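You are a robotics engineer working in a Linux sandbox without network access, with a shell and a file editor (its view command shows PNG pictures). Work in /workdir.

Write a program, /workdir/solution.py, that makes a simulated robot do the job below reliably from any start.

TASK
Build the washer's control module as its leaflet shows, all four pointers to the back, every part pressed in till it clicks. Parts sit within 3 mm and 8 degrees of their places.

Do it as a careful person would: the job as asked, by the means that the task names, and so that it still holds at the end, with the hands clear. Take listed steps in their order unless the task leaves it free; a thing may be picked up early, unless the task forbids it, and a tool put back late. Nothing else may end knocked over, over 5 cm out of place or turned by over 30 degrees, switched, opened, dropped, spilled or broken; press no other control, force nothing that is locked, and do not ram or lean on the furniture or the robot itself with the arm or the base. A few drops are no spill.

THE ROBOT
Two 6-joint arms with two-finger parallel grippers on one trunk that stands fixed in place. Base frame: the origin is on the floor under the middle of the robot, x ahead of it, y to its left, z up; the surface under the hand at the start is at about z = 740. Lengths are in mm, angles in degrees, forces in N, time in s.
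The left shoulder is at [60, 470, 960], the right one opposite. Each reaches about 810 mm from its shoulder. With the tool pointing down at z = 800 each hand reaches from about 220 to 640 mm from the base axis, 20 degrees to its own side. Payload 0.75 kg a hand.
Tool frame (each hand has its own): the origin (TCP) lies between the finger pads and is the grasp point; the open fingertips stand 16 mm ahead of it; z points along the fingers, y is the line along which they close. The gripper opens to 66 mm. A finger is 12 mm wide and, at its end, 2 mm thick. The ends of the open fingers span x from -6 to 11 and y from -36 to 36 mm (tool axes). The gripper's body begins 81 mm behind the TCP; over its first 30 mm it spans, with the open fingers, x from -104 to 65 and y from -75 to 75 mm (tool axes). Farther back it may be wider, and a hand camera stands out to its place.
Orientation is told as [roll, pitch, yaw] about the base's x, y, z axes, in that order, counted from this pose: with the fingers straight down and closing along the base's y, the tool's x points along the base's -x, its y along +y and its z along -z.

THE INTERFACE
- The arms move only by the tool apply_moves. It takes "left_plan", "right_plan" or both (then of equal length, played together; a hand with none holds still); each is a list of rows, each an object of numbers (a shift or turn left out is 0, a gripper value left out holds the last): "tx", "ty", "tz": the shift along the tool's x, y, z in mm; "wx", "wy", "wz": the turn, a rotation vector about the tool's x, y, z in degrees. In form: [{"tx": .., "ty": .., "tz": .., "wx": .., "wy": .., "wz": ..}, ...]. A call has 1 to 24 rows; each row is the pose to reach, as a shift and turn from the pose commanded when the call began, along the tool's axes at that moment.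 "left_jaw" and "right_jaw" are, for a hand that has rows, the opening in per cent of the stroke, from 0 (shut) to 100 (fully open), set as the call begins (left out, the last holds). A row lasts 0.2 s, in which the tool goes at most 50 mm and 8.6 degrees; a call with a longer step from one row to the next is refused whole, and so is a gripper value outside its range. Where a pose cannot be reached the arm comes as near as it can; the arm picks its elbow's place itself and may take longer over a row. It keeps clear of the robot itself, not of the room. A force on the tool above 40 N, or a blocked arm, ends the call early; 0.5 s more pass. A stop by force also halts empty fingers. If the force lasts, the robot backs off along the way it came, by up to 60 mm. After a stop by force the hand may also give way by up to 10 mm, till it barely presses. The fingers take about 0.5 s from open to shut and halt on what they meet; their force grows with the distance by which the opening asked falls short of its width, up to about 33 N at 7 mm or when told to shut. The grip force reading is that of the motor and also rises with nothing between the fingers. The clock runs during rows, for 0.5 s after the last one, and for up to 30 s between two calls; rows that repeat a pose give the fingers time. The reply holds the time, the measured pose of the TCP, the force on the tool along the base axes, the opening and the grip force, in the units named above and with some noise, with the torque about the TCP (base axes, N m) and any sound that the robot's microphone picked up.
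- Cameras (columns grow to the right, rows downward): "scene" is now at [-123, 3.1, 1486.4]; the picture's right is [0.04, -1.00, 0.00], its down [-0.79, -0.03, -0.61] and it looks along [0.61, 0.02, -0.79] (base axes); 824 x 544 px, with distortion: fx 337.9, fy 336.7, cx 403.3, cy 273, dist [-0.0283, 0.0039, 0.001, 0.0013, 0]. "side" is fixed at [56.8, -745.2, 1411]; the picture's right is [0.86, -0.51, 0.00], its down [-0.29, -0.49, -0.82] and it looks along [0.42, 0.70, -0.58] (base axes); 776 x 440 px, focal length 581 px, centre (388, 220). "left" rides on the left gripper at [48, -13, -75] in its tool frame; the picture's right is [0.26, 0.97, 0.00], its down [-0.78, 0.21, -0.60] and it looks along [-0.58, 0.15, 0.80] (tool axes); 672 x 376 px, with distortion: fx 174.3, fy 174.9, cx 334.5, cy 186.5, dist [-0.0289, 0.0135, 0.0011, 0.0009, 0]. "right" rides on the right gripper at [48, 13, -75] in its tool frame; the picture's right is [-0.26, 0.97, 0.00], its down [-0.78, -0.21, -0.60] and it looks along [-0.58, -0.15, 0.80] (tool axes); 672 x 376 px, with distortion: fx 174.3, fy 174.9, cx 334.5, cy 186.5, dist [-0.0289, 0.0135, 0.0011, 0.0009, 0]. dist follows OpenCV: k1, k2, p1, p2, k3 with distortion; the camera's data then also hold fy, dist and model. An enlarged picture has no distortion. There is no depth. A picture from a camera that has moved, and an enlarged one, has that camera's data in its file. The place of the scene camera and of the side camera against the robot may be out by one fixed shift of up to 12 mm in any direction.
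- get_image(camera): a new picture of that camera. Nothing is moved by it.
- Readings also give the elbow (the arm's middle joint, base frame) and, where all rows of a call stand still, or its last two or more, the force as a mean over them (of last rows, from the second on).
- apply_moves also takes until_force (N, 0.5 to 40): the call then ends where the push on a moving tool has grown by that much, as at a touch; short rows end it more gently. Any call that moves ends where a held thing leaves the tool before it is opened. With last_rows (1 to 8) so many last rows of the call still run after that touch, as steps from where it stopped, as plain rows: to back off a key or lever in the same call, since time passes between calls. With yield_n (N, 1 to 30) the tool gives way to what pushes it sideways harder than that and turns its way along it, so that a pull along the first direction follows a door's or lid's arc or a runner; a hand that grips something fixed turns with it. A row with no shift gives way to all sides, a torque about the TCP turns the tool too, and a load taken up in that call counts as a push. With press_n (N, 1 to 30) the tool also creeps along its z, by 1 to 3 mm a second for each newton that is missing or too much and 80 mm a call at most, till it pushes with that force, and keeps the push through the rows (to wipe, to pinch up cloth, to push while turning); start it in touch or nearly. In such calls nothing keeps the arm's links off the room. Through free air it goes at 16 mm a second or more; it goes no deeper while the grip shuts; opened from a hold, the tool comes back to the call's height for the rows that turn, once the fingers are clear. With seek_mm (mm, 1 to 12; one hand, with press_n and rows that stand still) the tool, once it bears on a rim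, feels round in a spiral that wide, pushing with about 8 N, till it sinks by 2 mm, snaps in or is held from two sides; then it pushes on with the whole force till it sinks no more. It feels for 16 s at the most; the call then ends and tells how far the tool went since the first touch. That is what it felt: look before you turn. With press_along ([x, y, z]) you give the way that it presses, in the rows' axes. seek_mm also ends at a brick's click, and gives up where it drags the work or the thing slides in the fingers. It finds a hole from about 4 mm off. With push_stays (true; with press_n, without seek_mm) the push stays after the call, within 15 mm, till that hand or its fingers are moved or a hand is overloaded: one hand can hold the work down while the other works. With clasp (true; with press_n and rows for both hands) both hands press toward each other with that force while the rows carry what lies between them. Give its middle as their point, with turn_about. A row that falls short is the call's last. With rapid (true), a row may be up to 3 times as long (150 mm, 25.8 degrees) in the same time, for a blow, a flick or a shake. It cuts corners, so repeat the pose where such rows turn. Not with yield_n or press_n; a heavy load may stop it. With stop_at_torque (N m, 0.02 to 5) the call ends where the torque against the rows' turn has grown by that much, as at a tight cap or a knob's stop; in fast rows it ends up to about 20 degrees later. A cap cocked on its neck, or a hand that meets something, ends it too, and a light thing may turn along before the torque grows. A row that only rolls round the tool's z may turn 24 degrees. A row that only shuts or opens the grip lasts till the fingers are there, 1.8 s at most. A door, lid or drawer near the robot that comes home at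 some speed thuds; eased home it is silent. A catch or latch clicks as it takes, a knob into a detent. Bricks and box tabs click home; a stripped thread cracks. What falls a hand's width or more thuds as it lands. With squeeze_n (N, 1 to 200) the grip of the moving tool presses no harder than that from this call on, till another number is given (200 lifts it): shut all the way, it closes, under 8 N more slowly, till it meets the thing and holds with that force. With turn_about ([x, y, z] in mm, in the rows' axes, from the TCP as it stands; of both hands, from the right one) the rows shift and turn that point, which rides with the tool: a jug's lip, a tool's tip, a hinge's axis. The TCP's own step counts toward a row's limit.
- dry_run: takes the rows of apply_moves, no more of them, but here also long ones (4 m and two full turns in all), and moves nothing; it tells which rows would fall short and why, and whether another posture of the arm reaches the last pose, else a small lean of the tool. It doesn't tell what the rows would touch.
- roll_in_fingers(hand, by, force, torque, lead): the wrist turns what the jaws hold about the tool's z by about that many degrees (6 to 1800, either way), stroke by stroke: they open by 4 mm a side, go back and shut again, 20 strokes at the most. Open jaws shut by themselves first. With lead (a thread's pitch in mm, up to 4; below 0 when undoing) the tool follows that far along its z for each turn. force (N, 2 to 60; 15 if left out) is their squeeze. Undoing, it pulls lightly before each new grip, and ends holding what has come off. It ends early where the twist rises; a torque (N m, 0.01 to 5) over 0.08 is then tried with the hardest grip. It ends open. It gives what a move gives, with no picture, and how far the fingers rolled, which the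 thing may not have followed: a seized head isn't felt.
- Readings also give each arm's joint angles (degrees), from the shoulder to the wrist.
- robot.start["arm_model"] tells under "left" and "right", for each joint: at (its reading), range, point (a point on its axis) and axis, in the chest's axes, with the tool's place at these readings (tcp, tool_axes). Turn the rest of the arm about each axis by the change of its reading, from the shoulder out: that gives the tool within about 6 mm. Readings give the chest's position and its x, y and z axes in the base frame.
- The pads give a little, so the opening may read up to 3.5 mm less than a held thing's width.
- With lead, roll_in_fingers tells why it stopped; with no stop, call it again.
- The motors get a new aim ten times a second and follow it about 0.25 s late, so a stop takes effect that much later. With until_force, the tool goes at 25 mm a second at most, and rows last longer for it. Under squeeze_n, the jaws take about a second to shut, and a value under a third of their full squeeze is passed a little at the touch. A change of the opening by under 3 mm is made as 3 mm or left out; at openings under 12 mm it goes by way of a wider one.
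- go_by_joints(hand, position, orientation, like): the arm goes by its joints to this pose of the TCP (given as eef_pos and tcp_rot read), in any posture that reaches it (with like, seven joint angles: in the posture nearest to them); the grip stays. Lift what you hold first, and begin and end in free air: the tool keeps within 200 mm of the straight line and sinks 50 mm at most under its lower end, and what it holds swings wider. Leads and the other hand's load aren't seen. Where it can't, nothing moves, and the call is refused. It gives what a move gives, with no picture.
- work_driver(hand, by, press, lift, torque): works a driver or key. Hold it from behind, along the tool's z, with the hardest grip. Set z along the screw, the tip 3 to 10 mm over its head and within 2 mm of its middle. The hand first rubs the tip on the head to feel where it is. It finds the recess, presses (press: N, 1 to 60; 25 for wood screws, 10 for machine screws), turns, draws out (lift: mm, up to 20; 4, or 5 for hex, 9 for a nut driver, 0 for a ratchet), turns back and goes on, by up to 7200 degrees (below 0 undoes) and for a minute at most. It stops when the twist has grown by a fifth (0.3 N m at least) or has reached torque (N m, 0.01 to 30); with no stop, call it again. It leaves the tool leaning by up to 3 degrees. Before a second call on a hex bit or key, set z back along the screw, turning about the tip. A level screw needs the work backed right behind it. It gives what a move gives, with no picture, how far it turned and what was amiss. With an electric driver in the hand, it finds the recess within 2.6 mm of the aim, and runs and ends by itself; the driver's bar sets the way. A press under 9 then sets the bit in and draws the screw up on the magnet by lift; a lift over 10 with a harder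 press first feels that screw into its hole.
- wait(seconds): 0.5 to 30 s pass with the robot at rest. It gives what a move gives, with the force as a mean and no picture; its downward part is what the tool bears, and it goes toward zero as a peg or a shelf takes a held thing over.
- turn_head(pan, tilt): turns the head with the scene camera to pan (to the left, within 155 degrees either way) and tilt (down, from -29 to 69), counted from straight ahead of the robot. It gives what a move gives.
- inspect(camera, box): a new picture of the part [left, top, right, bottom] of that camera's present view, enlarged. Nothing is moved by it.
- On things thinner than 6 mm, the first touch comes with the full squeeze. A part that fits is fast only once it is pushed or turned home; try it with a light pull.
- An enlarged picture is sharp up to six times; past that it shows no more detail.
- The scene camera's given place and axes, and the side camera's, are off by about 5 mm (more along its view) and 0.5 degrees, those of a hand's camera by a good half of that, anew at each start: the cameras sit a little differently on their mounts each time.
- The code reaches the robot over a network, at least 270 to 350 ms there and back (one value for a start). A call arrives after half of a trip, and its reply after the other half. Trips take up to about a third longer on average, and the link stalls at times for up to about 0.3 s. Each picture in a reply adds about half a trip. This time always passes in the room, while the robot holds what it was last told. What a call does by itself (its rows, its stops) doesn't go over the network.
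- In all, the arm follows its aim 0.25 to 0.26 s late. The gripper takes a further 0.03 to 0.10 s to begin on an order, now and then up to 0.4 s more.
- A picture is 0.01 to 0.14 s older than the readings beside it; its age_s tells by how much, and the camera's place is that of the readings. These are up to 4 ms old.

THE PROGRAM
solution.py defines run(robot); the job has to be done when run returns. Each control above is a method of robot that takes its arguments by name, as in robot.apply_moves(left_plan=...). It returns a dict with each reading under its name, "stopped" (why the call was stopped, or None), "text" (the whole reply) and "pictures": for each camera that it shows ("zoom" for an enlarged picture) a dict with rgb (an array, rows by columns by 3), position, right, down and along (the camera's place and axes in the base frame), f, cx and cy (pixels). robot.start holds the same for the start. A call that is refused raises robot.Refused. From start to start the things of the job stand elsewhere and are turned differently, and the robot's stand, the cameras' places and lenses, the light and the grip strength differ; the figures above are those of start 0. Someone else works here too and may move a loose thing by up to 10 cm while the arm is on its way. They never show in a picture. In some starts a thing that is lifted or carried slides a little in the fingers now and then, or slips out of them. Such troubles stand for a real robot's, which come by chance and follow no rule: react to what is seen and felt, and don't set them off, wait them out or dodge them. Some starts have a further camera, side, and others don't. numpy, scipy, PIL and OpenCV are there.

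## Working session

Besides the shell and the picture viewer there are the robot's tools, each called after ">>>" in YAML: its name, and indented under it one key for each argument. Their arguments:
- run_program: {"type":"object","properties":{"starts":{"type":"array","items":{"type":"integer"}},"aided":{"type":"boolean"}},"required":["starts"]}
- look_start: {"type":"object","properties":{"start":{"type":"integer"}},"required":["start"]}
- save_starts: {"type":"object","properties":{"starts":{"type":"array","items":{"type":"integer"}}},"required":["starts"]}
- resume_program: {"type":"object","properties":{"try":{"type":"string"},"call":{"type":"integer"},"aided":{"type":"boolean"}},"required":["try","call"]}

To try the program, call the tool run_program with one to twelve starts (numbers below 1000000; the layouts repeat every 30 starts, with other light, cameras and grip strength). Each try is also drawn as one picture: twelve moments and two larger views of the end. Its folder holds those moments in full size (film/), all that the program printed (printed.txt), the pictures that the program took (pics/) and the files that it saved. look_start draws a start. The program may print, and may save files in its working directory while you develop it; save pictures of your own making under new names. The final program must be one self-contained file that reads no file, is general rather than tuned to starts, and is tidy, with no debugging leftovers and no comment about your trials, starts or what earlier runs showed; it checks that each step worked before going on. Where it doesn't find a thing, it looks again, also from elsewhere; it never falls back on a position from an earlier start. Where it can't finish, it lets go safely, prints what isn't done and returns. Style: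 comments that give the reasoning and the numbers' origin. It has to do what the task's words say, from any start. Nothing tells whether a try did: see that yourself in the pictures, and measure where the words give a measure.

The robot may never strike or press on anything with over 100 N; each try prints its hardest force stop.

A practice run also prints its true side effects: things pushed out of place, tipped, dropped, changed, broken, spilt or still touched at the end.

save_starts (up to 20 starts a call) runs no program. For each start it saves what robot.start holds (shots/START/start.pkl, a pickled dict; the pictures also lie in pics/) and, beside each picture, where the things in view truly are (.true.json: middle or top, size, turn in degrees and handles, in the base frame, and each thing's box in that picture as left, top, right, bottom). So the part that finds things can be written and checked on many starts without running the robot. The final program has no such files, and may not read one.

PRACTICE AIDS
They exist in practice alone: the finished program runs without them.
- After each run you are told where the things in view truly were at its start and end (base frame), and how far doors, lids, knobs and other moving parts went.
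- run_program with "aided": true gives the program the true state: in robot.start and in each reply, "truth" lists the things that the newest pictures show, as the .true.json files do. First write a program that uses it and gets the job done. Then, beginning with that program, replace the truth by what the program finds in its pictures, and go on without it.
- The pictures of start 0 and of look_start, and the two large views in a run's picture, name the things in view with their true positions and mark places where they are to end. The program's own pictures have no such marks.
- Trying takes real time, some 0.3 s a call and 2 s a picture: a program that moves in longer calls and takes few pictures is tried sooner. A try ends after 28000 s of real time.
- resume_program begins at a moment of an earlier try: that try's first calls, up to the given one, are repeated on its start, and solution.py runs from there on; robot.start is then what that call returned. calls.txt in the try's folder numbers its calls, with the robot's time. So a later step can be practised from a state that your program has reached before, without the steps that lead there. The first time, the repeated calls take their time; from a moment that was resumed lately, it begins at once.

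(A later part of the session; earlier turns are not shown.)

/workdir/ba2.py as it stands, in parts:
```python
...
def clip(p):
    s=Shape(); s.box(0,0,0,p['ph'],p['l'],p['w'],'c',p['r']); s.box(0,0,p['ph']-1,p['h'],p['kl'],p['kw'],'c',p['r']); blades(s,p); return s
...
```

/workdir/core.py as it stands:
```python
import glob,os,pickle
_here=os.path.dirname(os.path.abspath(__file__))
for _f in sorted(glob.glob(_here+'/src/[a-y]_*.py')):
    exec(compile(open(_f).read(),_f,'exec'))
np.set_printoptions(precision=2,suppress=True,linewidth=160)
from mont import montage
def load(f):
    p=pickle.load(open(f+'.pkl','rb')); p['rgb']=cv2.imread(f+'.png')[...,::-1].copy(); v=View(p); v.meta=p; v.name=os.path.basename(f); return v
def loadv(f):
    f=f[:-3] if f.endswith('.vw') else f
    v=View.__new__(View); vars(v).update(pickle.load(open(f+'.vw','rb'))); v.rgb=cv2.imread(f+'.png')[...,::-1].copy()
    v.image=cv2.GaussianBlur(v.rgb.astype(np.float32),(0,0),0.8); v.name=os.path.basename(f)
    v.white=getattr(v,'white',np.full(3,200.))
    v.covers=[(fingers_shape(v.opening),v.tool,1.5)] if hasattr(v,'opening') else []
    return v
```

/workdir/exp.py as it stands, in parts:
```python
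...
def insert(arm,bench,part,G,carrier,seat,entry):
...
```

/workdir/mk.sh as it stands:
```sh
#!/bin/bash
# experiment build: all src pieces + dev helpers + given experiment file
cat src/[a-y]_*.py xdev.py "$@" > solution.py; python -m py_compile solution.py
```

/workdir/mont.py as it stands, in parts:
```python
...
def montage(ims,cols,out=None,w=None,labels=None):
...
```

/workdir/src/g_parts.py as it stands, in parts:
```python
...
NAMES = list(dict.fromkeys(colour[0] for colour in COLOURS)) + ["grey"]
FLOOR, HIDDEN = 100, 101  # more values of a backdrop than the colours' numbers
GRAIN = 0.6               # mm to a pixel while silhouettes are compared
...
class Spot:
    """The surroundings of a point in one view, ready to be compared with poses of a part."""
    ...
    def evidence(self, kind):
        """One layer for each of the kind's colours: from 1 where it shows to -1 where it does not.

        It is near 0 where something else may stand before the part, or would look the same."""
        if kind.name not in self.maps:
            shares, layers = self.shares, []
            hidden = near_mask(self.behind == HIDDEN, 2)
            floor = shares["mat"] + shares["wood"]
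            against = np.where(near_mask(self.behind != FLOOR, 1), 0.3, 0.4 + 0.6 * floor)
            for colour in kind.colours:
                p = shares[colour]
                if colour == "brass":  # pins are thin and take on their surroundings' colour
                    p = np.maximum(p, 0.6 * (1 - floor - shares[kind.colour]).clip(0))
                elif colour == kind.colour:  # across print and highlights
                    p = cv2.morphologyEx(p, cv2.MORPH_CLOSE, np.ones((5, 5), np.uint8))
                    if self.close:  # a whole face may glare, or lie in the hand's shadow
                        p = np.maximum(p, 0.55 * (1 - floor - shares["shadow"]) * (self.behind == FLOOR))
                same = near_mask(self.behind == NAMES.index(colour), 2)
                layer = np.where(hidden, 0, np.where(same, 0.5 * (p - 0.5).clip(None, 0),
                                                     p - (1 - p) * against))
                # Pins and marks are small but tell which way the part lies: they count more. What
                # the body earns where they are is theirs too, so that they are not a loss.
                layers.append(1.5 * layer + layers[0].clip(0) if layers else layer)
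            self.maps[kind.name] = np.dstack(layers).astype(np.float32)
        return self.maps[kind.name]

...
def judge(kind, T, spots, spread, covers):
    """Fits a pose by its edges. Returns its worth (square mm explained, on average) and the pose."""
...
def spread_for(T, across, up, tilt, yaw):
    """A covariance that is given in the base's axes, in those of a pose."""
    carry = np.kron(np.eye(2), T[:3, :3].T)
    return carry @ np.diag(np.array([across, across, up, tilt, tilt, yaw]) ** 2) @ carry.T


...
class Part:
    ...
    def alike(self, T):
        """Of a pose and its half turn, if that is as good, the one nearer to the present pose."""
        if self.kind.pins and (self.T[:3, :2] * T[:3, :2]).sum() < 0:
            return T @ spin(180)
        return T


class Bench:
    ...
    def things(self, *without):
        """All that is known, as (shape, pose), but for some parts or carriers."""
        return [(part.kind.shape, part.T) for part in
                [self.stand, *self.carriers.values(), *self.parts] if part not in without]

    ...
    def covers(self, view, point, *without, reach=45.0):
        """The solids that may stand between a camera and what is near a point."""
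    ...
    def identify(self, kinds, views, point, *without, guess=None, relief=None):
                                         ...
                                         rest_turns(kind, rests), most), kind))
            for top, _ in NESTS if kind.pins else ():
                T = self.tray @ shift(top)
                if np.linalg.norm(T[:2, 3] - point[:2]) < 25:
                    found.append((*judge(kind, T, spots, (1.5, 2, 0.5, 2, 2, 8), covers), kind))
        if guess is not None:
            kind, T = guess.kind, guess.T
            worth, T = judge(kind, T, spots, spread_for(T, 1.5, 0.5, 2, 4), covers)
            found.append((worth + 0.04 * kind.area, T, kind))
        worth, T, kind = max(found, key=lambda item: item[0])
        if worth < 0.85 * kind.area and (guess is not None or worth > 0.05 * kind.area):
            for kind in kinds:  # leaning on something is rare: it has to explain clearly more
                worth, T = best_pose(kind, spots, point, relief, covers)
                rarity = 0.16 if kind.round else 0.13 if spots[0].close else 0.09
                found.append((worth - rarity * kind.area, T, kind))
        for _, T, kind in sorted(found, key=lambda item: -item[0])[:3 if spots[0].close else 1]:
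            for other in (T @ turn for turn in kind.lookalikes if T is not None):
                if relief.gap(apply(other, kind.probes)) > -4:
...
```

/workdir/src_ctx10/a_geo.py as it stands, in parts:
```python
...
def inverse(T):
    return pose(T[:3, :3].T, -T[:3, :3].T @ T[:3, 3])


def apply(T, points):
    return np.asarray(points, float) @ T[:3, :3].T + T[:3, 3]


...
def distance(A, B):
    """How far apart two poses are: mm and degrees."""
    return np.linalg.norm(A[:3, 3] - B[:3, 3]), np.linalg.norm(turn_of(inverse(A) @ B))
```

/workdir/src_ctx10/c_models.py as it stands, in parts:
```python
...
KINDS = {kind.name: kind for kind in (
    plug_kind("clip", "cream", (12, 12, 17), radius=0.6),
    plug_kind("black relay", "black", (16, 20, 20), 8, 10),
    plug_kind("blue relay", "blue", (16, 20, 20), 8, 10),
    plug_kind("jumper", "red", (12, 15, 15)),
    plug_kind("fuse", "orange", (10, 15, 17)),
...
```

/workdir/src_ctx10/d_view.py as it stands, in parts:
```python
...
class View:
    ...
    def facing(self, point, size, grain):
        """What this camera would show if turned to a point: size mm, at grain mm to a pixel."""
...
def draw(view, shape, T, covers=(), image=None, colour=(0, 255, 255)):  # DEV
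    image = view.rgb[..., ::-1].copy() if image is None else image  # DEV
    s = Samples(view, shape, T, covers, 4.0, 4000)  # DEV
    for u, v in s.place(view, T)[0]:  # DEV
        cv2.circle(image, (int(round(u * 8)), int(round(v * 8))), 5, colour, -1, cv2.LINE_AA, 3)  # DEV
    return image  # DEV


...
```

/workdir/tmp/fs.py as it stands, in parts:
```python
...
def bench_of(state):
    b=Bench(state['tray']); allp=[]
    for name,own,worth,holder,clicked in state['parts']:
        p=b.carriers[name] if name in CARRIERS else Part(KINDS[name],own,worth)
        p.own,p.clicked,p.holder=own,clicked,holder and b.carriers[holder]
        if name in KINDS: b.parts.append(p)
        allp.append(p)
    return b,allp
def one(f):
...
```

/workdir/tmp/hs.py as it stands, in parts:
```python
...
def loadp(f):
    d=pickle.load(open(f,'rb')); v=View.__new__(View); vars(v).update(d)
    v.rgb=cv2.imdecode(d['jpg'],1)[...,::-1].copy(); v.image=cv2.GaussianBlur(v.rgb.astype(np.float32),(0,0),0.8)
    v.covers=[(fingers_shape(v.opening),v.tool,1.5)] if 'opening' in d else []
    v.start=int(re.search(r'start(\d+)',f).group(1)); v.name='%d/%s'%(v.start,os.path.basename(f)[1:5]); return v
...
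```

```bash
cd /workdir; grep -n "PLAN\[90[0-9]\|PLAN\[9[1-4][0-9]" runs/028_start18/log.txt | cut -c1-170; awk '/PLAN\[90[0-9]/{p=1} p&&n<14&&!/follow|settle|shot/{print;n++}' runs/028_start18/log.txt | cut -c1-170; python - <<'EOF'
import sys; sys.path.insert(0,'/workdir/tmp')
from hs import *
B={b['name']:b for b in pickle.load(open('tmp/fs4.pkl','rb'))}
crops=[];labels=[]
for n in ('18/0909','18/0913','10/0622','13/0824'):
    b=B[n]; k=KINDS[b['kind']]; v=loadp(b['f']); big=v.facing(apply(b['T'],k.middle),60,0.15)
    im=draw(big,k.shape,b['T'],v.covers,None,(255,0,255))
    crops.append(im); labels.append(n); print(n,[ (t['centre'],t['tilt'],t['yaw']) for t in v.truth if 'display' in t['name']], apply(inverse(v.tray),apply(b['T'],k.middle)), b['T'][:3,2])
montage(crops,4,'tmp/o.png',400,labels)
EOF
```

```text
1004:  PLAN[906 1966s] pick display left 7.5 at [ -4. 225.  10.] lean 52>37 close Y tip [0.  0.  9.5] -> knob board [-102.   53.   26.]
1019:  PLAN[917 1989s] held display left 2.2 at [ -3. 224.  10.] lean 55>36 close Y tip [ 0.5 -0.   9.3] -> knob board [-102.   53.   26.]
  PLAN[906 1966s] pick display left 7.5 at [ -4. 225.  10.] lean 52>37 close Y tip [0.  0.  9.5] -> knob board [-102.   53.   26.]
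    find 1.01 [ 0.54  0.62 -0.17  0.58  0.16 -0.8 ] TRUTH err [0.5 0.7 0.5] tilt 90/90
    find 0.96 [-0.17  0.08 -0.42  0.03 -0.79  0.4 ] TRUTH err [0.6 0.4 0.4] tilt 91/90
    at [0.66 0.14 0.46] opening 36.0 of 28.0
    hold 0.98 [-0.3  0.   0.3  0.1  1.5  0.3] | 0.98 [-0.3  0.1  0.3  0.3  1.6  0.3] apart 0.02 open 27.0 TRUTH err [ 0.7  0.5 -0.1] tilt 89/90 
  PLAN[917 1989s] held display left 2.2 at [ -3. 224.  10.] lean 55>36 close Y tip [ 0.5 -0.   9.3] -> knob board [-102.   53.   26.]
    hold 0.96 [ 0.2 -0.1  0.7  0.1 -0.3 -0.5] | 0.90 [ 0.4  0.1  1.9 -0.4  0.9  0.5] apart 0.23 open 27.0 TRUTH err [-0.2  0.3  0.9] tilt 2/1 
    locate knob board 0.92 [-0.   -0.18  0.37 -0.06  0.31 -0.15]
    try (0, 0) [-0.11  1.38 11.56] F [ 0. -0. -1.] top 8.0
      dip [0.67 0.54 8.2 ] F [-1.  1.  4.]
      push 4 0 [0.66 0.46 7.7 ] F [ 1. -1.  5.]
      push 7 1.5 [0.71 0.13 6.48] F [ 1. -2.  8.]
      push 11 2 [1.15 0.15 5.59] F [ 1. -3. 12.]
      push 15 0 [0.65 0.28 4.83] F [ 1. -2. 14.]
18/0909 [([512.0, 297.0, 761.0], 90, 67.0)] [ -2.29 224.66  10.1 ] [-0.01  1.   -0.  ]
18/0913 [([512.0, 297.0, 761.0], 90, 67.0)] [ -2.58 224.99  10.16] [ 0.02 -1.    0.01]
10/0622 [([654.0, 88.0, 754.0], 90, 41.0)] [-88.74 199.74   7.17] [ 0.99 -0.05 -0.11]
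13/0824 [] [-114.77 -149.66   16.99] [-0.01 -0.01  1.  ]
```

View /workdir/tmp/o.png

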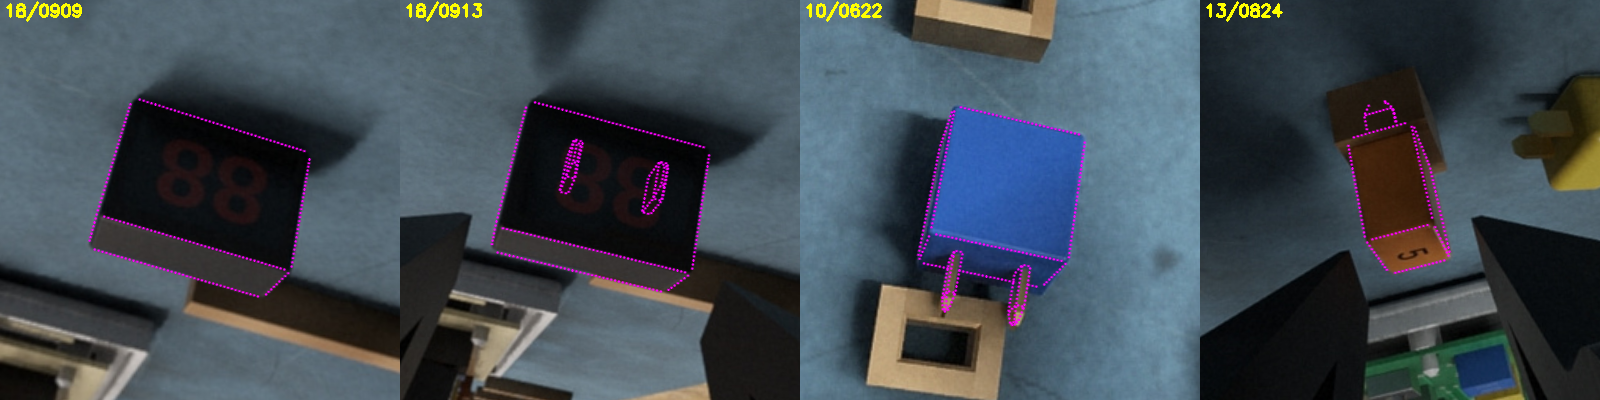

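```bash
cd /workdir; python - <<'EOF'
def sub(f,a,b,n=1):
    s=open(f).read(); assert s.count(a)>=1,(f,a); s=s.replace(a,b) if n==0 else s.replace(a,b,n); open(f,'w').write(s)
f='src/g_parts.py'
sub(f,'''                    p = np.maximum(p, 0.6 * (1 - floor - shares[kind.colour]).clip(0))
''','''                    p = np.maximum(p, 0.6 * (1 - floor - shares[kind.colour] - shares["red"]).clip(0))
''')
EOF
python - <<'EOF'
import sys; sys.path.insert(0,'/workdir/tmp')
from fs import *
r=one('runs/028_start18/v0913_find.pkl'); print(r['worth'],r['T'][:3,2],r['guess'][:3,2],r['move'])
EOF
OMP_NUM_THREADS=1 python tmp/det.py
```

```text
0.7961469922683444 [-0.   -1.    0.01] [ 0.92 -0.39  0.01] (np.float64(8.148772117932399), np.float64(67.22491824495665))
0 missing {} 13.6 s 1.06 1.24 1.19 1.07 1.02 0.95 1.01 0.93 1.05 0.93 0.93 0.98 0.95 0.80 0.80 0.59
  green key    0.80 [ 115. -125.   -2.]  45  51 | green key [0.6 4.6 0.8] 53 -82.0
  black relay  0.59 [117. 261.   1.]  60  32 | black relay [-2.3 -0.9  2.2] 61 -58.0
1 missing {} 7.7 s 1.27 1.17 1.12 1.11 1.13 1.13 1.08 1.01 1.06 0.95 0.84 1.00 1.00 0.95 0.91 0.80
3 missing {} 13.2 s 1.19 1.22 1.19 1.14 1.13 1.03 0.91 1.04 0.89 1.01 0.89 0.98 0.86 0.79 0.93 0.86
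  black relay  0.79 [110. 244.   5.]  60   0 | black relay [-5.8 -3.2  5.7] 61 -91.0
4 missing {} 16.8 s 1.14 1.21 1.12 1.12 1.09 0.99 1.07 1.01 0.98 0.88 0.86 1.01 0.99 0.96 0.93 0.56
5 missing {} 13.1 s 1.25 1.24 1.14 1.13 1.10 1.06 1.01 0.97 1.06 0.94 1.03 0.99 0.93 0.82 0.65 0.60
6 missing {} 32.0 s 1.13 1.25 1.21 1.17 1.15 1.06 1.10 1.14 1.08 1.10 1.01 0.85 0.93 0.90 0.81 0.66
7 missing {} 5.4 s 1.15 1.19 1.15 1.18 1.17 1.14 1.03 0.99 1.04 0.92 1.00 1.05 1.04 1.03 1.00 0.96
8 missing {} 18.3 s 1.20 1.23 1.10 1.13 1.12 1.11 1.10 1.03 1.03 1.01 0.97 1.04 0.96 0.87 0.83 0.71
```

```bash
cd /workdir; cat > tmp/gm.py <<'EOF'
import sys; sys.path.insert(0,'/workdir/tmp')
from fs import *
R=pickle.load(open('tmp/fs4.pkl','rb'))
out=[]
for r in R:
    if r['T'] is None or r['guess'] is None or r['move'][1]<6: continue
    v=loadp(r['f']); k=KINDS[v.kind]; b,allp=bench_of(v.state); g=allp[v.index]
    spots=[Spot(v,g.middle,b.things(g))]; covers=b.covers(v,g.middle,g)
    w,T=judge(k,g.T,spots,spread_for(g.T,1.5,.5,2,4),covers)
    d=distance(Part(k,T).alike(r['T']),T)
    if r['worth']-w/k.area<.2 and d[1]>5: out.append('%s %s margin %.2f d %.1f %.0f e %s e0 %s'%(r['name'],r['kind'],r['worth']-w/k.area,*d,r['e'] and np.round(r['e'],1),r['e0'] and np.round(r['e0'],1)))
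print('\n'.join(out))
EOF
OMP_NUM_THREADS=1 python tmp/gm.py
```

```text
0/0855 yellow key margin 0.05 d 8.0 87 e None e0 None
1/0147 jumper margin 0.13 d 13.8 179 e [ 5.4 -1.1] e0 [ 0.9 -0.2]
1/0864 yellow key margin 0.09 d 2.5 6 e None e0 None
1/0969 knob margin 0.16 d 0.2 16 e [2.5 0.2] e0 [0.7 0. ]
10/0719 blue relay margin 0.11 d 14.4 89 e [ 2.6 -0.1] e0 [  5.2 -90.4]
10/0722 blue relay margin 0.18 d 14.4 89 e [ 2.4 -0.1] e0 [  5.2 -90.4]
6/0957 blue key margin 0.06 d 3.4 12 e None e0 None
7/0620 jumper margin 0.11 d 14.5 179 e [2.4 0.6] e0 [7.5 0.3]
7/0624 jumper margin 0.13 d 14.9 179 e [2.5 0.5] e0 [7.5 0.3]
```

```bash
cd /workdir; python - <<'EOF'
import sys; sys.path.insert(0,'/workdir/tmp')
from hs import *
B={b['name']:b for b in pickle.load(open('tmp/fs4.pkl','rb'))}
crops=[];labels=[]
for n in ('1/0147','7/0620','0/0855','1/0969','6/0957'):
    b=B[n]; k=KINDS[b['kind']]; v=loadp(b['f']); big=v.facing(apply(b['T'],k.middle),60,0.15)
    crops.append(draw(big,k.shape,b['T'],v.covers,draw(big,k.shape,b['guess'],v.covers),(255,0,255))); labels.append(n)
montage(crops,5,'tmp/o.png',400,labels)
print([(n,np.round(B[n]['e'],1),np.round(B[n]['e0'],1)) for n in B if n.startswith('1/01') and B[n]['kind']=='jumper' and B[n]['e']])
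EOF
```

```text
[('1/0144', array([ 3.6, -0. ]), array([ 0.9, -0.2])), ('1/0147', array([ 5.4, -1.1]), array([ 0.9, -0.2]))]
```

View /workdir/tmp/o.png

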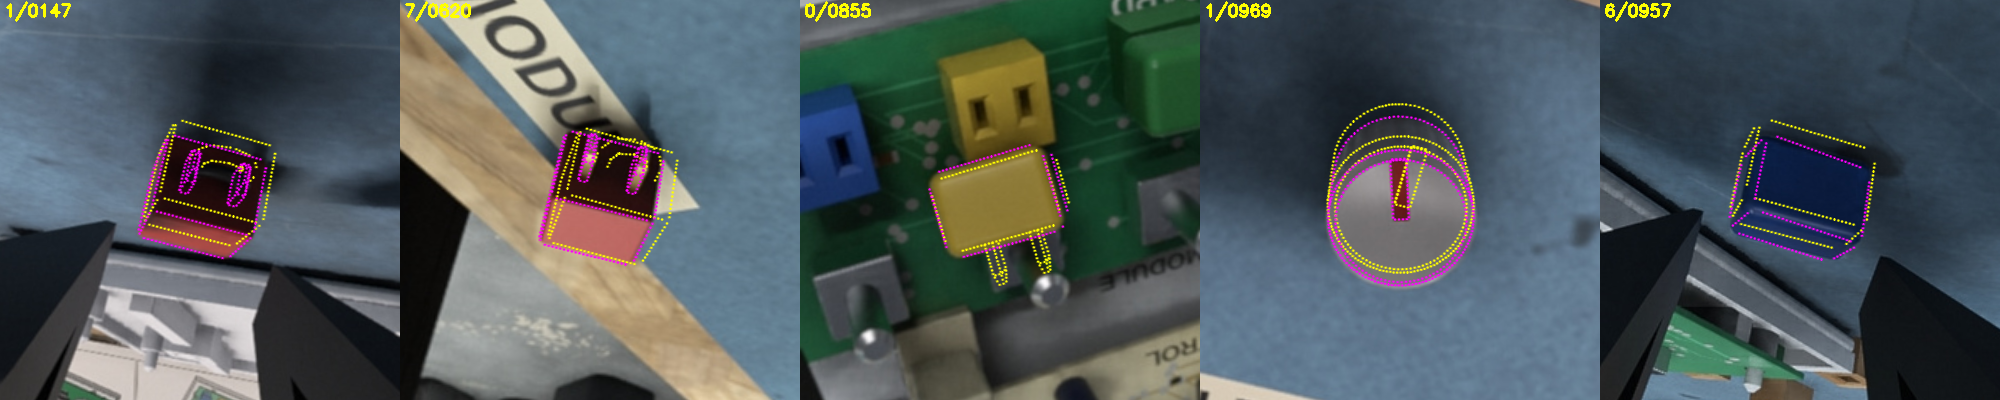

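```bash
cd /workdir; python - <<'EOF'
def sub(f,a,b,n=1):
    s=open(f).read(); assert s.count(a)>=1,(f,a); s=s.replace(a,b) if n==0 else s.replace(a,b,n); open(f,'w').write(s)
f='src/g_parts.py'
sub(f,'''                    p = np.maximum(p, 0.6 * (1 - floor - shares[kind.colour] - shares["red"]).clip(0))
''','''                    own = shares[kind.colour] + shares.get(DECOYS.get(kind.name), 0)
                    p = np.maximum(p, 0.6 * (1 - floor - own).clip(0))
''')
sub(f,'''FLOOR, HIDDEN = 100, 101''','''DECOYS = {"display": "red", "jumper": "black"}  # its digits and its loop are no pins
FLOOR, HIDDEN = 100, 101''')
sub(f,'''            found.append((worth + 0.04 * kind.area, T, kind))
''','''            found.append((worth + 0.07 * kind.area, T, kind))
''')
EOF
python - <<'EOF'
import sys; sys.path.insert(0,'/workdir/tmp')
from fs import *
R=pickle.load(open('tmp/fs4.pkl','rb'))
for b in R:
    if b['kind']=='jumper':
        r=one(b['f']); 
        if r['T'] is not None and (distance(Part(KINDS['jumper'],r['T']).alike(b['T']),b['T'])[1]>8 or r['e'] and r['e'][0]>4): print(b['name'],'%.2f %.2f'%(b['worth'],r['worth']),b['e'] and np.round(b['e'],1),r['e'] and np.round(r['e'],1), r['move'] and np.round(r['move']))
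EOF
```

```text
1/0147 0.63 0.60 [ 5.4 -1.1] [ 5.4 -1.1] [ 12. 179.]
3/0683 1.06 1.06 [4.6 0.4] [4.6 0.4] [4. 0.]
```

```bash
cd /workdir; ls shots | tr '\n' ' '; ./mk.sh; rm -rf src_029; cp -r src src_029; df -h /workdir | tail -1; du -sh runs
```

```text
0 1 10 11 12 13 14 15 16 17 18 19 2 3 4 5 6 7 8 9 /dev/vda        252G  5.2G   77G   7% /
3.6G	runs
```

>>> run_program:
  starts: [32,34,38,39,41,42,44,45,46,47]
  aided: true

```text
start 32: the simulator could not run this start; take another

start 34: the simulator could not run this start; take another

start 38: the simulator could not run this start; take another

start 39: the simulator could not run this start; take another

start 41: the simulator could not run this start; take another

start 42: the simulator could not run this start; take another

start 44: the simulator could not run this start; take another

start 45: the simulator could not run this start; take another

start 46: the simulator could not run this start; take another

start 47: the simulator could not run this start; take another
```

```bash
cd /workdir; ls -t runs | head -12; free -m; ps aux --sort=-rss | head -5 | cut -c1-160; ls -la solution.py; ls runs/029* 2>/dev/null | head
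```

```text
028_start7
028_start6
028_start5
028_start3
028_start19
028_start18
028_start13
028_start10
028_start1
028_start0
027_start9
026_start11
               total        used        free      shared  buff/cache   available
Mem:            3984         383        3424          13         427        3600
Swap:              0           0           0
USER       PID %CPU %MEM    VSZ   RSS TTY      STAT START   TIME COMMAND
root         1  0.2  0.3  68292 15632 ?        S<Ll Dec30   3:03 /process_api --firecracker-init --addr 0.0.0.0:2024 --max-ws-buffer-size 32768 --block-local-co
agent      449  0.0  0.1   6380  5452 ?        Ss   Dec30   0:00 bash /dev/fd/3
agent    10767  0.0  0.1   7112  4240 ?        R    04:00   0:00 ps aux --sort=-rss
-rw-r--r-- 1 agent agent 158815 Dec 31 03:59 solution.py
```

>>> run_program:
  starts: [2,4,8,9,11,12,14,15,16,17]
  aided: true

```text
start 2: the program ran to its end; ended at 2332 s after 1081 calls; force stops 0; side effects: none; picture: runs/030_start2/film.png
truly, at the start (base frame, mm): nylon clip middle [321.0, -22.0, 758.0], turned 52.0 degrees; nylon clip middle [358.0, -49.0, 758.0], turned 144.0 degrees; main circuit board middle [556.0, 300.0, 773.0], turned -90.0 degrees; knob circuit board middle [556.0, -160.0, 772.0], turned -90.0 degrees; black relay middle [365.0, 266.0, 759.0], turned -163.0 degrees; blue relay middle [325.0, 352.0, 759.0], turned 13.0 degrees; blue relay middle [339.0, 27.0, 759.0], turned -41.0 degrees; black relay middle [373.0, 217.0, 759.0], turned 123.0 degrees; jumper plug middle [410.0, 26.0, 757.0], turned 57.0 degrees; plug-in fuse middle [486.0, 191.0, 756.0], turned -159.0 degrees; cycle dial middle [482.0, -240.0, 760.0], turned 37.0 degrees; option knob middle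 [324.0, -187.0, 760.0], turned -10.0 degrees; option knob middle [500.0, -86.0, 760.0], turned 51.0 degrees; option knob middle [476.0, -145.0, 760.0], turned -14.0 degrees; display module middle [436.0, 391.0, 761.0], turned -108.0 degrees; green key middle [419.0, 153.0, 757.0], turned 36.0 degrees
truly, at the end (base frame, mm): nylon clip middle [437.0, 32.0, 772.0], turned -88.0 degrees; nylon clip middle [432.0, 156.0, 772.0], turned 93.0 degrees; main circuit board middle [472.0, 95.0, 777.0], turned -88.0 degrees; knob circuit board middle [398.0, 92.0, 776.0], turned -88.0 degrees; black relay middle [479.0, 37.0, 784.0], turned 92.0 degrees; blue relay middle [476.0, 125.0, 784.0], turned 92.0 degrees; blue relay middle [479.0, 66.0, 784.0], turned 91.0 degrees; black relay middle [475.0, 153.0, 784.0], turned 92.0 degrees; jumper plug middle [454.0, 173.0, 781.0], turned 92.0 degrees; plug-in fuse middle [489.0, 18.0, 781.0], turned 93.0 degrees; cycle dial middle [397.0, 148.0, 783.0], turned -87.0 degrees; option knob middle [412.0, 77.0, 783.0], turned -88.0 degrees; option knob middle [414.0, 21.0, 783.0], turned -87.0 degrees; option knob middle [413.0, 49.0, 783.0], turned -87.0 degrees; display module middle [399.0, 108.0, 780.0], turned -89.0 degrees; green key middle [384.0, 75.0, 778.0], turned 92.0 degrees
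calls 1081 troubles 1 cpu 195 undone []

start 4: the program ran to its end; ended at 2129 s after 1023 calls; force stops 0; side effects: none; picture: runs/030_start4/film.png
truly, at the start (base frame, mm): nylon clip middle [381.0, -311.0, 758.0], turned 158.0 degrees; nylon clip middle [330.0, -231.0, 758.0], turned -167.0 degrees; main circuit board middle [556.0, 200.0, 773.0], turned -90.0 degrees; knob circuit board middle [556.0, -260.0, 772.0], turned -90.0 degrees; black relay middle [376.0, 70.0, 759.0], turned -95.0 degrees; blue relay middle [505.0, 300.0, 759.0], turned 104.0 degrees; blue relay middle [421.0, 57.0, 759.0], turned 1.0 degrees; black relay middle [355.0, 151.0, 759.0], turned -97.0 degrees; jumper plug middle [309.0, 142.0, 757.0], turned 23.0 degrees; plug-in fuse middle [447.0, 354.0, 745.0], turned 66.0 degrees; cycle dial middle [406.0, -136.0, 760.0], turned 118.0 degrees; option knob middle [450.0, -242.0, 760.0], turned 104.0 degrees; option knob middle [321.0, -372.0, 760.0], turned -72.0 degrees; option knob middle [428.0, -360.0, 760.0], turned -74.0 degrees; display module middle [312.0, 34.0, 761.0], turned -17.0 degrees; green key middle [384.0, -206.0, 757.0], turned -48.0 degrees
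truly, at the end (base frame, mm): nylon clip middle [404.0, 60.0, 772.0], turned -91.0 degrees; nylon clip middle [406.0, -64.0, 773.0], turned -91.0 degrees; main circuit board middle [442.0, -1.0, 777.0], turned -89.0 degrees; knob circuit board middle [368.0, -2.0, 776.0], turned -89.0 degrees; black relay middle [446.0, 57.0, 784.0], turned 91.0 degrees; blue relay middle [448.0, -31.0, 784.0], turned 91.0 degrees; blue relay middle [448.0, 29.0, 784.0], turned 93.0 degrees; black relay middle [448.0, -59.0, 784.0], turned 91.0 degrees; jumper plug middle [427.0, 77.0, 781.0], turned 91.0 degrees; plug-in fuse middle [457.0, -79.0, 781.0], turned -89.0 degrees; cycle dial middle [369.0, 54.0, 783.0], turned -89.0 degrees; option knob middle [381.0, -18.0, 783.0], turned -90.0 degrees; option knob middle [382.0, -74.0, 783.0], turned -88.0 degrees; option knob middle [382.0, -46.0, 783.0], turned -89.0 degrees; display module middle [370.0, 14.0, 780.0], turned 91.0 degrees; green key middle [354.0, -18.0, 778.0], turned 92.0 degrees
calls 1023 troubles 2 cpu 173 undone []

start 8: the program ran to its end; ended at 2773 s after 1358 calls; force stops 9, the hardest at 57 N; side effects: module relay is still touched; picture: runs/030_start8/film.png
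truly, at the start (base frame, mm): nylon clip middle [353.0, 99.0, 758.0], turned 14.0 degrees; nylon clip middle [342.0, -5.0, 758.0], turned -156.0 degrees; main circuit board middle [556.0, 300.0, 773.0], turned -90.0 degrees; knob circuit board middle [556.0, -160.0, 772.0], turned -90.0 degrees; black relay middle [413.0, 414.0, 759.0], turned 60.0 degrees; blue relay middle [355.0, 395.0, 759.0], turned 64.0 degrees; blue relay middle [417.0, 351.0, 759.0], turned 50.0 degrees; black relay middle [463.0, 304.0, 759.0], turned -91.0 degrees; jumper plug middle [357.0, 340.0, 757.0], turned -20.0 degrees; plug-in fuse middle [412.0, 18.0, 756.0], turned 73.0 degrees; cycle dial middle [363.0, -110.0, 760.0], turned 88.0 degrees; option knob middle [322.0, -244.0, 760.0], turned 70.0 degrees; option knob middle [369.0, -248.0, 760.0], turned 172.0 degrees; option knob middle [496.0, -93.0, 760.0], turned 99.0 degrees; display module middle [613.0, 380.0, 761.0], turned -6.0 degrees; green key middle [427.0, -209.0, 757.0], turned -76.0 degrees
truly, at the end (base frame, mm): nylon clip middle [471.0, 12.0, 772.0], turned -98.0 degrees; nylon clip middle [488.0, 135.0, 773.0], turned 84.0 degrees; main circuit board middle [516.0, 69.0, 777.0], turned -97.0 degrees; knob circuit board middle [443.0, 79.0, 776.0], turned -97.0 degrees; black relay middle [520.0, 13.0, 812.0], turned -97.0 degrees; blue relay middle [527.0, 98.0, 784.0], turned 81.0 degrees; blue relay middle [518.0, 38.0, 784.0], turned -96.0 degrees; black relay middle [514.0, 10.0, 784.0], turned 82.0 degrees; jumper plug middle [345.0, 338.0, 757.0], turned -19.0 degrees; plug-in fuse middle [474.0, -150.0, 756.0], turned 1.0 degrees; cycle dial middle [359.0, -111.0, 760.0], turned 89.0 degrees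; option knob middle [320.0, -246.0, 760.0], turned 71.0 degrees; option knob middle [367.0, -249.0, 760.0], turned 173.0 degrees; option knob middle [492.0, -92.0, 760.0], turned 100.0 degrees; display module middle [600.0, 383.0, 761.0], turned -5.0 degrees; green key middle [424.0, -209.0, 757.0], turned -75.0 degrees
calls 1358 troubles 16 cpu 225 undone ['black relay', 'black relay', 'jumper', 'fuse', 'green key', 'yellow key', 'blue key', 'display', 'knob', 'knob', 'knob', 'dial']

start 9: the program ran to its end; ended at 1858 s after 911 calls; force stops 0; side effects: none; picture: runs/030_start9/film.png
truly, at the start (base frame, mm): nylon clip middle [307.0, -197.0, 758.0], turned -178.0 degrees; nylon clip middle [348.0, -165.0, 758.0], turned -24.0 degrees; main circuit board middle [556.0, 250.0, 773.0], turned -90.0 degrees; knob circuit board middle [556.0, -210.0, 772.0], turned -90.0 degrees; black relay middle [383.0, 302.0, 759.0], turned 62.0 degrees; blue relay middle [352.0, 264.0, 759.0], turned 75.0 degrees; blue relay middle [338.0, 297.0, 759.0], turned 107.0 degrees; black relay middle [408.0, 91.0, 759.0], turned -81.0 degrees; jumper plug middle [359.0, 207.0, 757.0], turned -13.0 degrees; plug-in fuse middle [321.0, -48.0, 756.0], turned 27.0 degrees; cycle dial middle [451.0, -133.0, 760.0], turned 5.0 degrees; option knob middle [405.0, 39.0, 760.0], turned -70.0 degrees; option knob middle [415.0, -78.0, 760.0], turned -60.0 degrees; option knob middle [450.0, -289.0, 760.0], turned -107.0 degrees; display module middle [423.0, 305.0, 761.0], turned 95.0 degrees; green key middle [340.0, -291.0, 757.0], turned -13.0 degrees
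truly, at the end (base frame, mm): nylon clip middle [416.0, -70.0, 772.0], turned -90.0 degrees; nylon clip middle [412.0, 54.0, 773.0], turned -89.0 degrees; main circuit board middle [451.0, -7.0, 777.0], turned -88.0 degrees; knob circuit board middle [378.0, -9.0, 776.0], turned -88.0 degrees; black relay middle [459.0, -65.0, 784.0], turned 90.0 degrees; blue relay middle [458.0, -37.0, 784.0], turned 92.0 degrees; blue relay middle [456.0, 23.0, 784.0], turned 92.0 degrees; black relay middle [455.0, 51.0, 784.0], turned 92.0 degrees; jumper plug middle [435.0, 70.0, 781.0], turned 91.0 degrees; plug-in fuse middle [468.0, -84.0, 781.0], turned 93.0 degrees; cycle dial middle [378.0, 47.0, 783.0], turned -88.0 degrees; option knob middle [392.0, -53.0, 783.0], turned -88.0 degrees; option knob middle [393.0, -81.0, 783.0], turned -87.0 degrees; option knob middle [391.0, -25.0, 783.0], turned -88.0 degrees; display module middle [379.0, 7.0, 780.0], turned -88.0 degrees; green key middle [363.0, -26.0, 779.0], turned 91.0 degrees
calls 911 troubles 2 cpu 130 undone []

start 11: the program ran to its end; ended at 3212 s after 1398 calls; force stops 0; side effects: none; picture: runs/030_start11/film.png
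truly, at the start (base frame, mm): nylon clip middle [327.0, -307.0, 758.0], turned 90.0 degrees; nylon clip middle [499.0, -162.0, 758.0], turned -45.0 degrees; main circuit board middle [556.0, 250.0, 773.0], turned -90.0 degrees; knob circuit board middle [556.0, -210.0, 772.0], turned -90.0 degrees; black relay middle [506.0, 291.0, 759.0], turned -43.0 degrees; blue relay middle [622.0, 308.0, 759.0], turned -102.0 degrees; blue relay middle [418.0, 59.0, 759.0], turned -1.0 degrees; black relay middle [344.0, 316.0, 759.0], turned -11.0 degrees; jumper plug middle [414.0, 352.0, 757.0], turned -94.0 degrees; plug-in fuse middle [308.0, 310.0, 756.0], turned 88.0 degrees; cycle dial middle [315.0, -240.0, 760.0], turned 86.0 degrees; option knob middle [363.0, -204.0, 760.0], turned 101.0 degrees; option knob middle [611.0, -254.0, 760.0], turned -73.0 degrees; option knob middle [323.0, -125.0, 760.0], turned 162.0 degrees; display module middle [307.0, 194.0, 761.0], turned -112.0 degrees; green key middle [328.0, 135.0, 757.0], turned -58.0 degrees
truly, at the end (base frame, mm): nylon clip middle [517.0, 395.0, 792.0], turned -55.0 degrees; nylon clip middle [446.0, 495.0, 772.0], turned -56.0 degrees; main circuit board middle [512.0, 467.0, 783.0], turned -55.0 degrees; knob circuit board middle [451.0, 425.0, 790.0], turned -55.0 degrees; black relay middle [484.0, 518.0, 780.0], turned 125.0 degrees; blue relay middle [534.0, 447.0, 793.0], turned 125.0 degrees; blue relay middle [500.0, 495.0, 784.0], turned 126.0 degrees; black relay middle [551.0, 106.0, 759.0], turned 0.0 degrees; jumper plug middle [551.0, 242.0, 757.0], turned 180.0 degrees; plug-in fuse middle [404.0, -296.0, 764.0], turned 90.0 degrees; cycle dial middle [313.0, -240.0, 760.0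], turned 86.0 degrees; option knob middle [361.0, -204.0, 760.0], turned 101.0 degrees; option knob middle [610.0, -254.0, 760.0], turned -73.0 degrees; option knob middle [321.0, -125.0, 760.0], turned 162.0 degrees; display module middle [304.0, 194.0, 761.0], turned -112.0 degrees; green key middle [326.0, 134.0, 757.0], turned -58.0 degrees
calls 1398 troubles 25 cpu 592 undone ['black relay', 'jumper', 'fuse', 'green key', 'yellow key', 'blue key', 'display', 'knob', 'knob', 'knob', 'dial']

start 12: the program ran to its end; ended at 2373 s after 1138 calls; force stops 0; side effects: none; picture: runs/030_start12/film.png
truly, at the start (base frame, mm): nylon clip middle [375.0, -94.0, 758.0], turned -110.0 degrees; nylon clip middle [438.0, -186.0, 758.0], turned -63.0 degrees; main circuit board middle [606.0, 300.0, 773.0], turned -90.0 degrees; knob circuit board middle [606.0, -160.0, 772.0], turned -90.0 degrees; black relay middle [386.0, 382.0, 759.0], turned -120.0 degrees; blue relay middle [474.0, 254.0, 759.0], turned 4.0 degrees; blue relay middle [442.0, 193.0, 759.0], turned 2.0 degrees; black relay middle [452.0, 357.0, 759.0], turned 116.0 degrees; jumper plug middle [381.0, 346.0, 757.0], turned 18.0 degrees; plug-in fuse middle [372.0, 161.0, 756.0], turned 165.0 degrees; cycle dial middle [379.0, -241.0, 760.0], turned -34.0 degrees; option knob middle [413.0, -43.0, 760.0], turned -154.0 degrees; option knob middle [359.0, -187.0, 760.0], turned -178.0 degrees; option knob middle [551.0, -244.0, 760.0], turned 29.0 degrees; display module middle [686.0, 206.0, 750.0], turned 93.0 degrees; green key middle [655.0, -208.0, 757.0], turned 48.0 degrees
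truly, at the end (base frame, mm): nylon clip middle [427.0, 166.0, 772.0], turned 91.0 degrees; nylon clip middle [428.0, 42.0, 772.0], turned -91.0 degrees; main circuit board middle [464.0, 104.0, 777.0], turned -89.0 degrees; knob circuit board middle [390.0, 104.0, 776.0], turned -89.0 degrees; black relay middle [470.0, 47.0, 784.0], turned 90.0 degrees; blue relay middle [471.0, 74.0, 785.0], turned 91.0 degrees; blue relay middle [470.0, 134.0, 783.0], turned 91.0 degrees; black relay middle [469.0, 162.0, 784.0], turned 91.0 degrees; jumper plug middle [449.0, 182.0, 781.0], turned 91.0 degrees; plug-in fuse middle [479.0, 27.0, 782.0], turned 90.0 degrees; cycle dial middle [392.0, 160.0, 783.0], turned -91.0 degrees; option knob middle [404.0, 60.0, 783.0], turned -89.0 degrees; option knob middle [403.0, 88.0, 783.0], turned -91.0 degrees; option knob middle [404.0, 32.0, 783.0], turned -89.0 degrees; display module middle [392.0, 119.0, 780.0], turned -89.0 degrees; green key middle [376.0, 87.0, 779.0], turned 91.0 degrees
calls 1138 troubles 4 cpu 182 undone []

start 14: the program ran to its end; ended at 1996 s after 962 calls; force stops 0; side effects: none; picture: runs/030_start14/film.png
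truly, at the start (base frame, mm): nylon clip middle [349.0, 19.0, 758.0], turned 29.0 degrees; nylon clip middle [318.0, -35.0, 758.0], turned -122.0 degrees; main circuit board middle [556.0, 300.0, 773.0], turned -90.0 degrees; knob circuit board middle [556.0, -160.0, 772.0], turned -90.0 degrees; black relay middle [633.0, 117.0, 753.0], turned -135.0 degrees; blue relay middle [333.0, 208.0, 759.0], turned -96.0 degrees; blue relay middle [344.0, 282.0, 759.0], turned -89.0 degrees; black relay middle [645.0, 295.0, 748.0], turned -45.0 degrees; jumper plug middle [641.0, 383.0, 747.0], turned -20.0 degrees; plug-in fuse middle [487.0, 418.0, 756.0], turned -74.0 degrees; cycle dial middle [321.0, -83.0, 760.0], turned -80.0 degrees; option knob middle [427.0, -259.0, 760.0], turned 50.0 degrees; option knob middle [616.0, -95.0, 760.0], turned -85.0 degrees; option knob middle [369.0, -93.0, 760.0], turned -169.0 degrees; display module middle [354.0, 391.0, 761.0], turned -174.0 degrees; green key middle [442.0, 235.0, 757.0], turned -32.0 degrees
truly, at the end (base frame, mm): nylon clip middle [449.0, 171.0, 772.0], turned 91.0 degrees; nylon clip middle [448.0, 47.0, 772.0], turned -92.0 degrees; main circuit board middle [485.0, 109.0, 777.0], turned -90.0 degrees; knob circuit board middle [411.0, 110.0, 776.0], turned -91.0 degrees; black relay middle [491.0, 51.0, 784.0], turned 88.0 degrees; blue relay middle [491.0, 139.0, 784.0], turned 90.0 degrees; blue relay middle [490.0, 79.0, 784.0], turned 89.0 degrees; black relay middle [491.0, 167.0, 783.0], turned 90.0 degrees; jumper plug middle [472.0, 187.0, 780.0], turned 90.0 degrees; plug-in fuse middle [498.0, 31.0, 781.0], turned 89.0 degrees; cycle dial middle [414.0, 166.0, 783.0], turned -91.0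 degrees; option knob middle [424.0, 94.0, 783.0], turned -91.0 degrees; option knob middle [423.0, 38.0, 783.0], turned -90.0 degrees; option knob middle [424.0, 66.0, 783.0], turned -90.0 degrees; display module middle [413.0, 126.0, 780.0], turned 90.0 degrees; green key middle [397.0, 94.0, 779.0], turned 89.0 degrees
calls 962 troubles 0 cpu 211 undone []

start 15: the program ran to its end; ended at 2044 s after 965 calls; force stops 0; side effects: none; picture: runs/030_start15/film.png
truly, at the start (base frame, mm): nylon clip middle [396.0, 31.0, 758.0], turned -172.0 degrees; nylon clip middle [314.0, -175.0, 758.0], turned -154.0 degrees; main circuit board middle [556.0, 300.0, 773.0], turned -90.0 degrees; knob circuit board middle [556.0, -160.0, 772.0], turned -90.0 degrees; black relay middle [501.0, -56.0, 759.0], turned -10.0 degrees; blue relay middle [614.0, 290.0, 759.0], turned -29.0 degrees; blue relay middle [317.0, 33.0, 759.0], turned 124.0 degrees; black relay middle [378.0, 126.0, 759.0], turned -160.0 degrees; jumper plug middle [338.0, 215.0, 757.0], turned 104.0 degrees; plug-in fuse middle [358.0, 185.0, 756.0], turned 9.0 degrees; cycle dial middle [461.0, -250.0, 760.0], turned -90.0 degrees; option knob middle [403.0, -46.0, 760.0], turned 76.0 degrees; option knob middle [614.0, -166.0, 760.0], turned -151.0 degrees; option knob middle [424.0, -99.0, 760.0], turned -107.0 degrees; display module middle [493.0, 312.0, 761.0], turned -172.0 degrees; green key middle [367.0, 249.0, 757.0], turned -169.0 degrees
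truly, at the end (base frame, mm): nylon clip middle [451.0, 168.0, 772.0], turned 90.0 degrees; nylon clip middle [449.0, 44.0, 773.0], turned -94.0 degrees; main circuit board middle [487.0, 105.0, 777.0], turned -91.0 degrees; knob circuit board middle [413.0, 106.0, 776.0], turned -91.0 degrees; black relay middle [491.0, 47.0, 784.0], turned 88.0 degrees; blue relay middle [493.0, 135.0, 784.0], turned 88.0 degrees; blue relay middle [492.0, 75.0, 784.0], turned 89.0 degrees; black relay middle [494.0, 163.0, 783.0], turned 89.0 degrees; jumper plug middle [474.0, 183.0, 781.0], turned 89.0 degrees; plug-in fuse middle [499.0, 27.0, 781.0], turned 88.0 degrees; cycle dial middle [416.0, 162.0, 783.0], turned -91.0 degrees; option knob middle [426.0, 90.0, 783.0], turned -94.0 degrees; option knob middle [425.0, 34.0, 783.0], turned -92.0 degrees; option knob middle [425.0, 62.0, 783.0], turned -91.0 degrees; display module middle [415.0, 122.0, 780.0], turned -91.0 degrees; green key middle [398.0, 91.0, 779.0], turned 89.0 degrees
calls 965 troubles 0 cpu 166 undone []

start 16: the program ran to its end; ended at 2136 s after 1052 calls; force stops 0; side effects: none; picture: runs/030_start16/film.png
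truly, at the start (base frame, mm): nylon clip middle [384.0, -150.0, 758.0], turned 83.0 degrees; nylon clip middle [372.0, -348.0, 758.0], turned 56.0 degrees; main circuit board middle [556.0, 200.0, 773.0], turned -90.0 degrees; knob circuit board middle [556.0, -260.0, 772.0], turned -90.0 degrees; black relay middle [491.0, 228.0, 759.0], turned -25.0 degrees; blue relay middle [439.0, 285.0, 759.0], turned 161.0 degrees; blue relay middle [360.0, 89.0, 759.0], turned -168.0 degrees; black relay middle [504.0, 270.0, 759.0], turned -69.0 degrees; jumper plug middle [317.0, -31.0, 757.0], turned -169.0 degrees; plug-in fuse middle [613.0, 59.0, 756.0], turned 152.0 degrees; cycle dial middle [311.0, -277.0, 760.0], turned -116.0 degrees; option knob middle [410.0, 49.0, 760.0], turned -10.0 degrees; option knob middle [363.0, -62.0, 760.0], turned -90.0 degrees; option knob middle [339.0, -153.0, 760.0], turned -7.0 degrees; display module middle [345.0, 217.0, 761.0], turned -40.0 degrees; green key middle [313.0, 39.0, 757.0], turned 135.0 degrees
truly, at the end (base frame, mm): nylon clip middle [407.0, -60.0, 773.0], turned -92.0 degrees; nylon clip middle [406.0, 64.0, 772.0], turned -91.0 degrees; main circuit board middle [444.0, 2.0, 777.0], turned -89.0 degrees; knob circuit board middle [370.0, 2.0, 776.0], turned -89.0 degrees; black relay middle [450.0, -55.0, 784.0], turned 91.0 degrees; blue relay middle [449.0, -28.0, 784.0], turned 89.0 degrees; blue relay middle [449.0, 33.0, 784.0], turned 92.0 degrees; black relay middle [448.0, 60.0, 784.0], turned 89.0 degrees; jumper plug middle [428.0, 80.0, 781.0], turned 89.0 degrees; plug-in fuse middle [458.0, -76.0, 782.0], turned 91.0 degrees; cycle dial middle [371.0, 58.0, 783.0], turned -90.0 degrees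; option knob middle [383.0, -42.0, 783.0], turned -89.0 degrees; option knob middle [383.0, -70.0, 783.0], turned -89.0 degrees; option knob middle [383.0, -14.0, 783.0], turned -90.0 degrees; display module middle [371.0, 18.0, 780.0], turned -89.0 degrees; green key middle [356.0, -14.0, 779.0], turned 89.0 degrees
calls 1052 troubles 1 cpu 145 undone []

start 17: the program ran to its end; ended at 2046 s after 963 calls; force stops 0; side effects: none; picture: runs/030_start17/film.png
truly, at the start (base frame, mm): nylon clip middle [389.0, -141.0, 758.0], turned 79.0 degrees; nylon clip middle [313.0, -228.0, 758.0], turned -156.0 degrees; main circuit board middle [556.0, 300.0, 773.0], turned -90.0 degrees; knob circuit board middle [556.0, -160.0, 772.0], turned -90.0 degrees; black relay middle [354.0, 238.0, 759.0], turned -76.0 degrees; blue relay middle [395.0, 239.0, 759.0], turned 92.0 degrees; blue relay middle [341.0, 282.0, 759.0], turned -142.0 degrees; black relay middle [427.0, 135.0, 759.0], turned -105.0 degrees; jumper plug middle [417.0, 97.0, 757.0], turned 27.0 degrees; plug-in fuse middle [323.0, 13.0, 756.0], turned 104.0 degrees; cycle dial middle [311.0, -123.0, 760.0], turned -179.0 degrees; option knob middle [331.0, -44.0, 760.0], turned 155.0 degrees; option knob middle [468.0, -72.0, 760.0], turned 47.0 degrees; option knob middle [364.0, 95.0, 760.0], turned -145.0 degrees; display module middle [356.0, 403.0, 761.0], turned 90.0 degrees; green key middle [356.0, 151.0, 757.0], turned 18.0 degrees
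truly, at the end (base frame, mm): nylon clip middle [467.0, 45.0, 772.0], turned -90.0 degrees; nylon clip middle [466.0, 169.0, 772.0], turned 91.0 degrees; main circuit board middle [503.0, 107.0, 777.0], turned -90.0 degrees; knob circuit board middle [429.0, 107.0, 776.0], turned -90.0 degrees; black relay middle [509.0, 49.0, 784.0], turned 90.0 degrees; blue relay middle [510.0, 77.0, 783.0], turned 90.0 degrees; blue relay middle [508.0, 137.0, 784.0], turned 91.0 degrees; black relay middle [508.0, 165.0, 784.0], turned 90.0 degrees; jumper plug middle [488.0, 185.0, 781.0], turned 90.0 degrees; plug-in fuse middle [518.0, 29.0, 782.0], turned 89.0 degrees; cycle dial middle [431.0, 163.0, 783.0], turned -90.0 degrees; option knob middle [442.0, 91.0, 783.0], turned -92.0 degrees; option knob middle [443.0, 35.0, 783.0], turned -87.0 degrees; option knob middle [443.0, 63.0, 783.0], turned -89.0 degrees; display module middle [431.0, 123.0, 780.0], turned 91.0 degrees; green key middle [415.0, 91.0, 778.0], turned 90.0 degrees
calls 963 troubles 1 cpu 181 undone []
```

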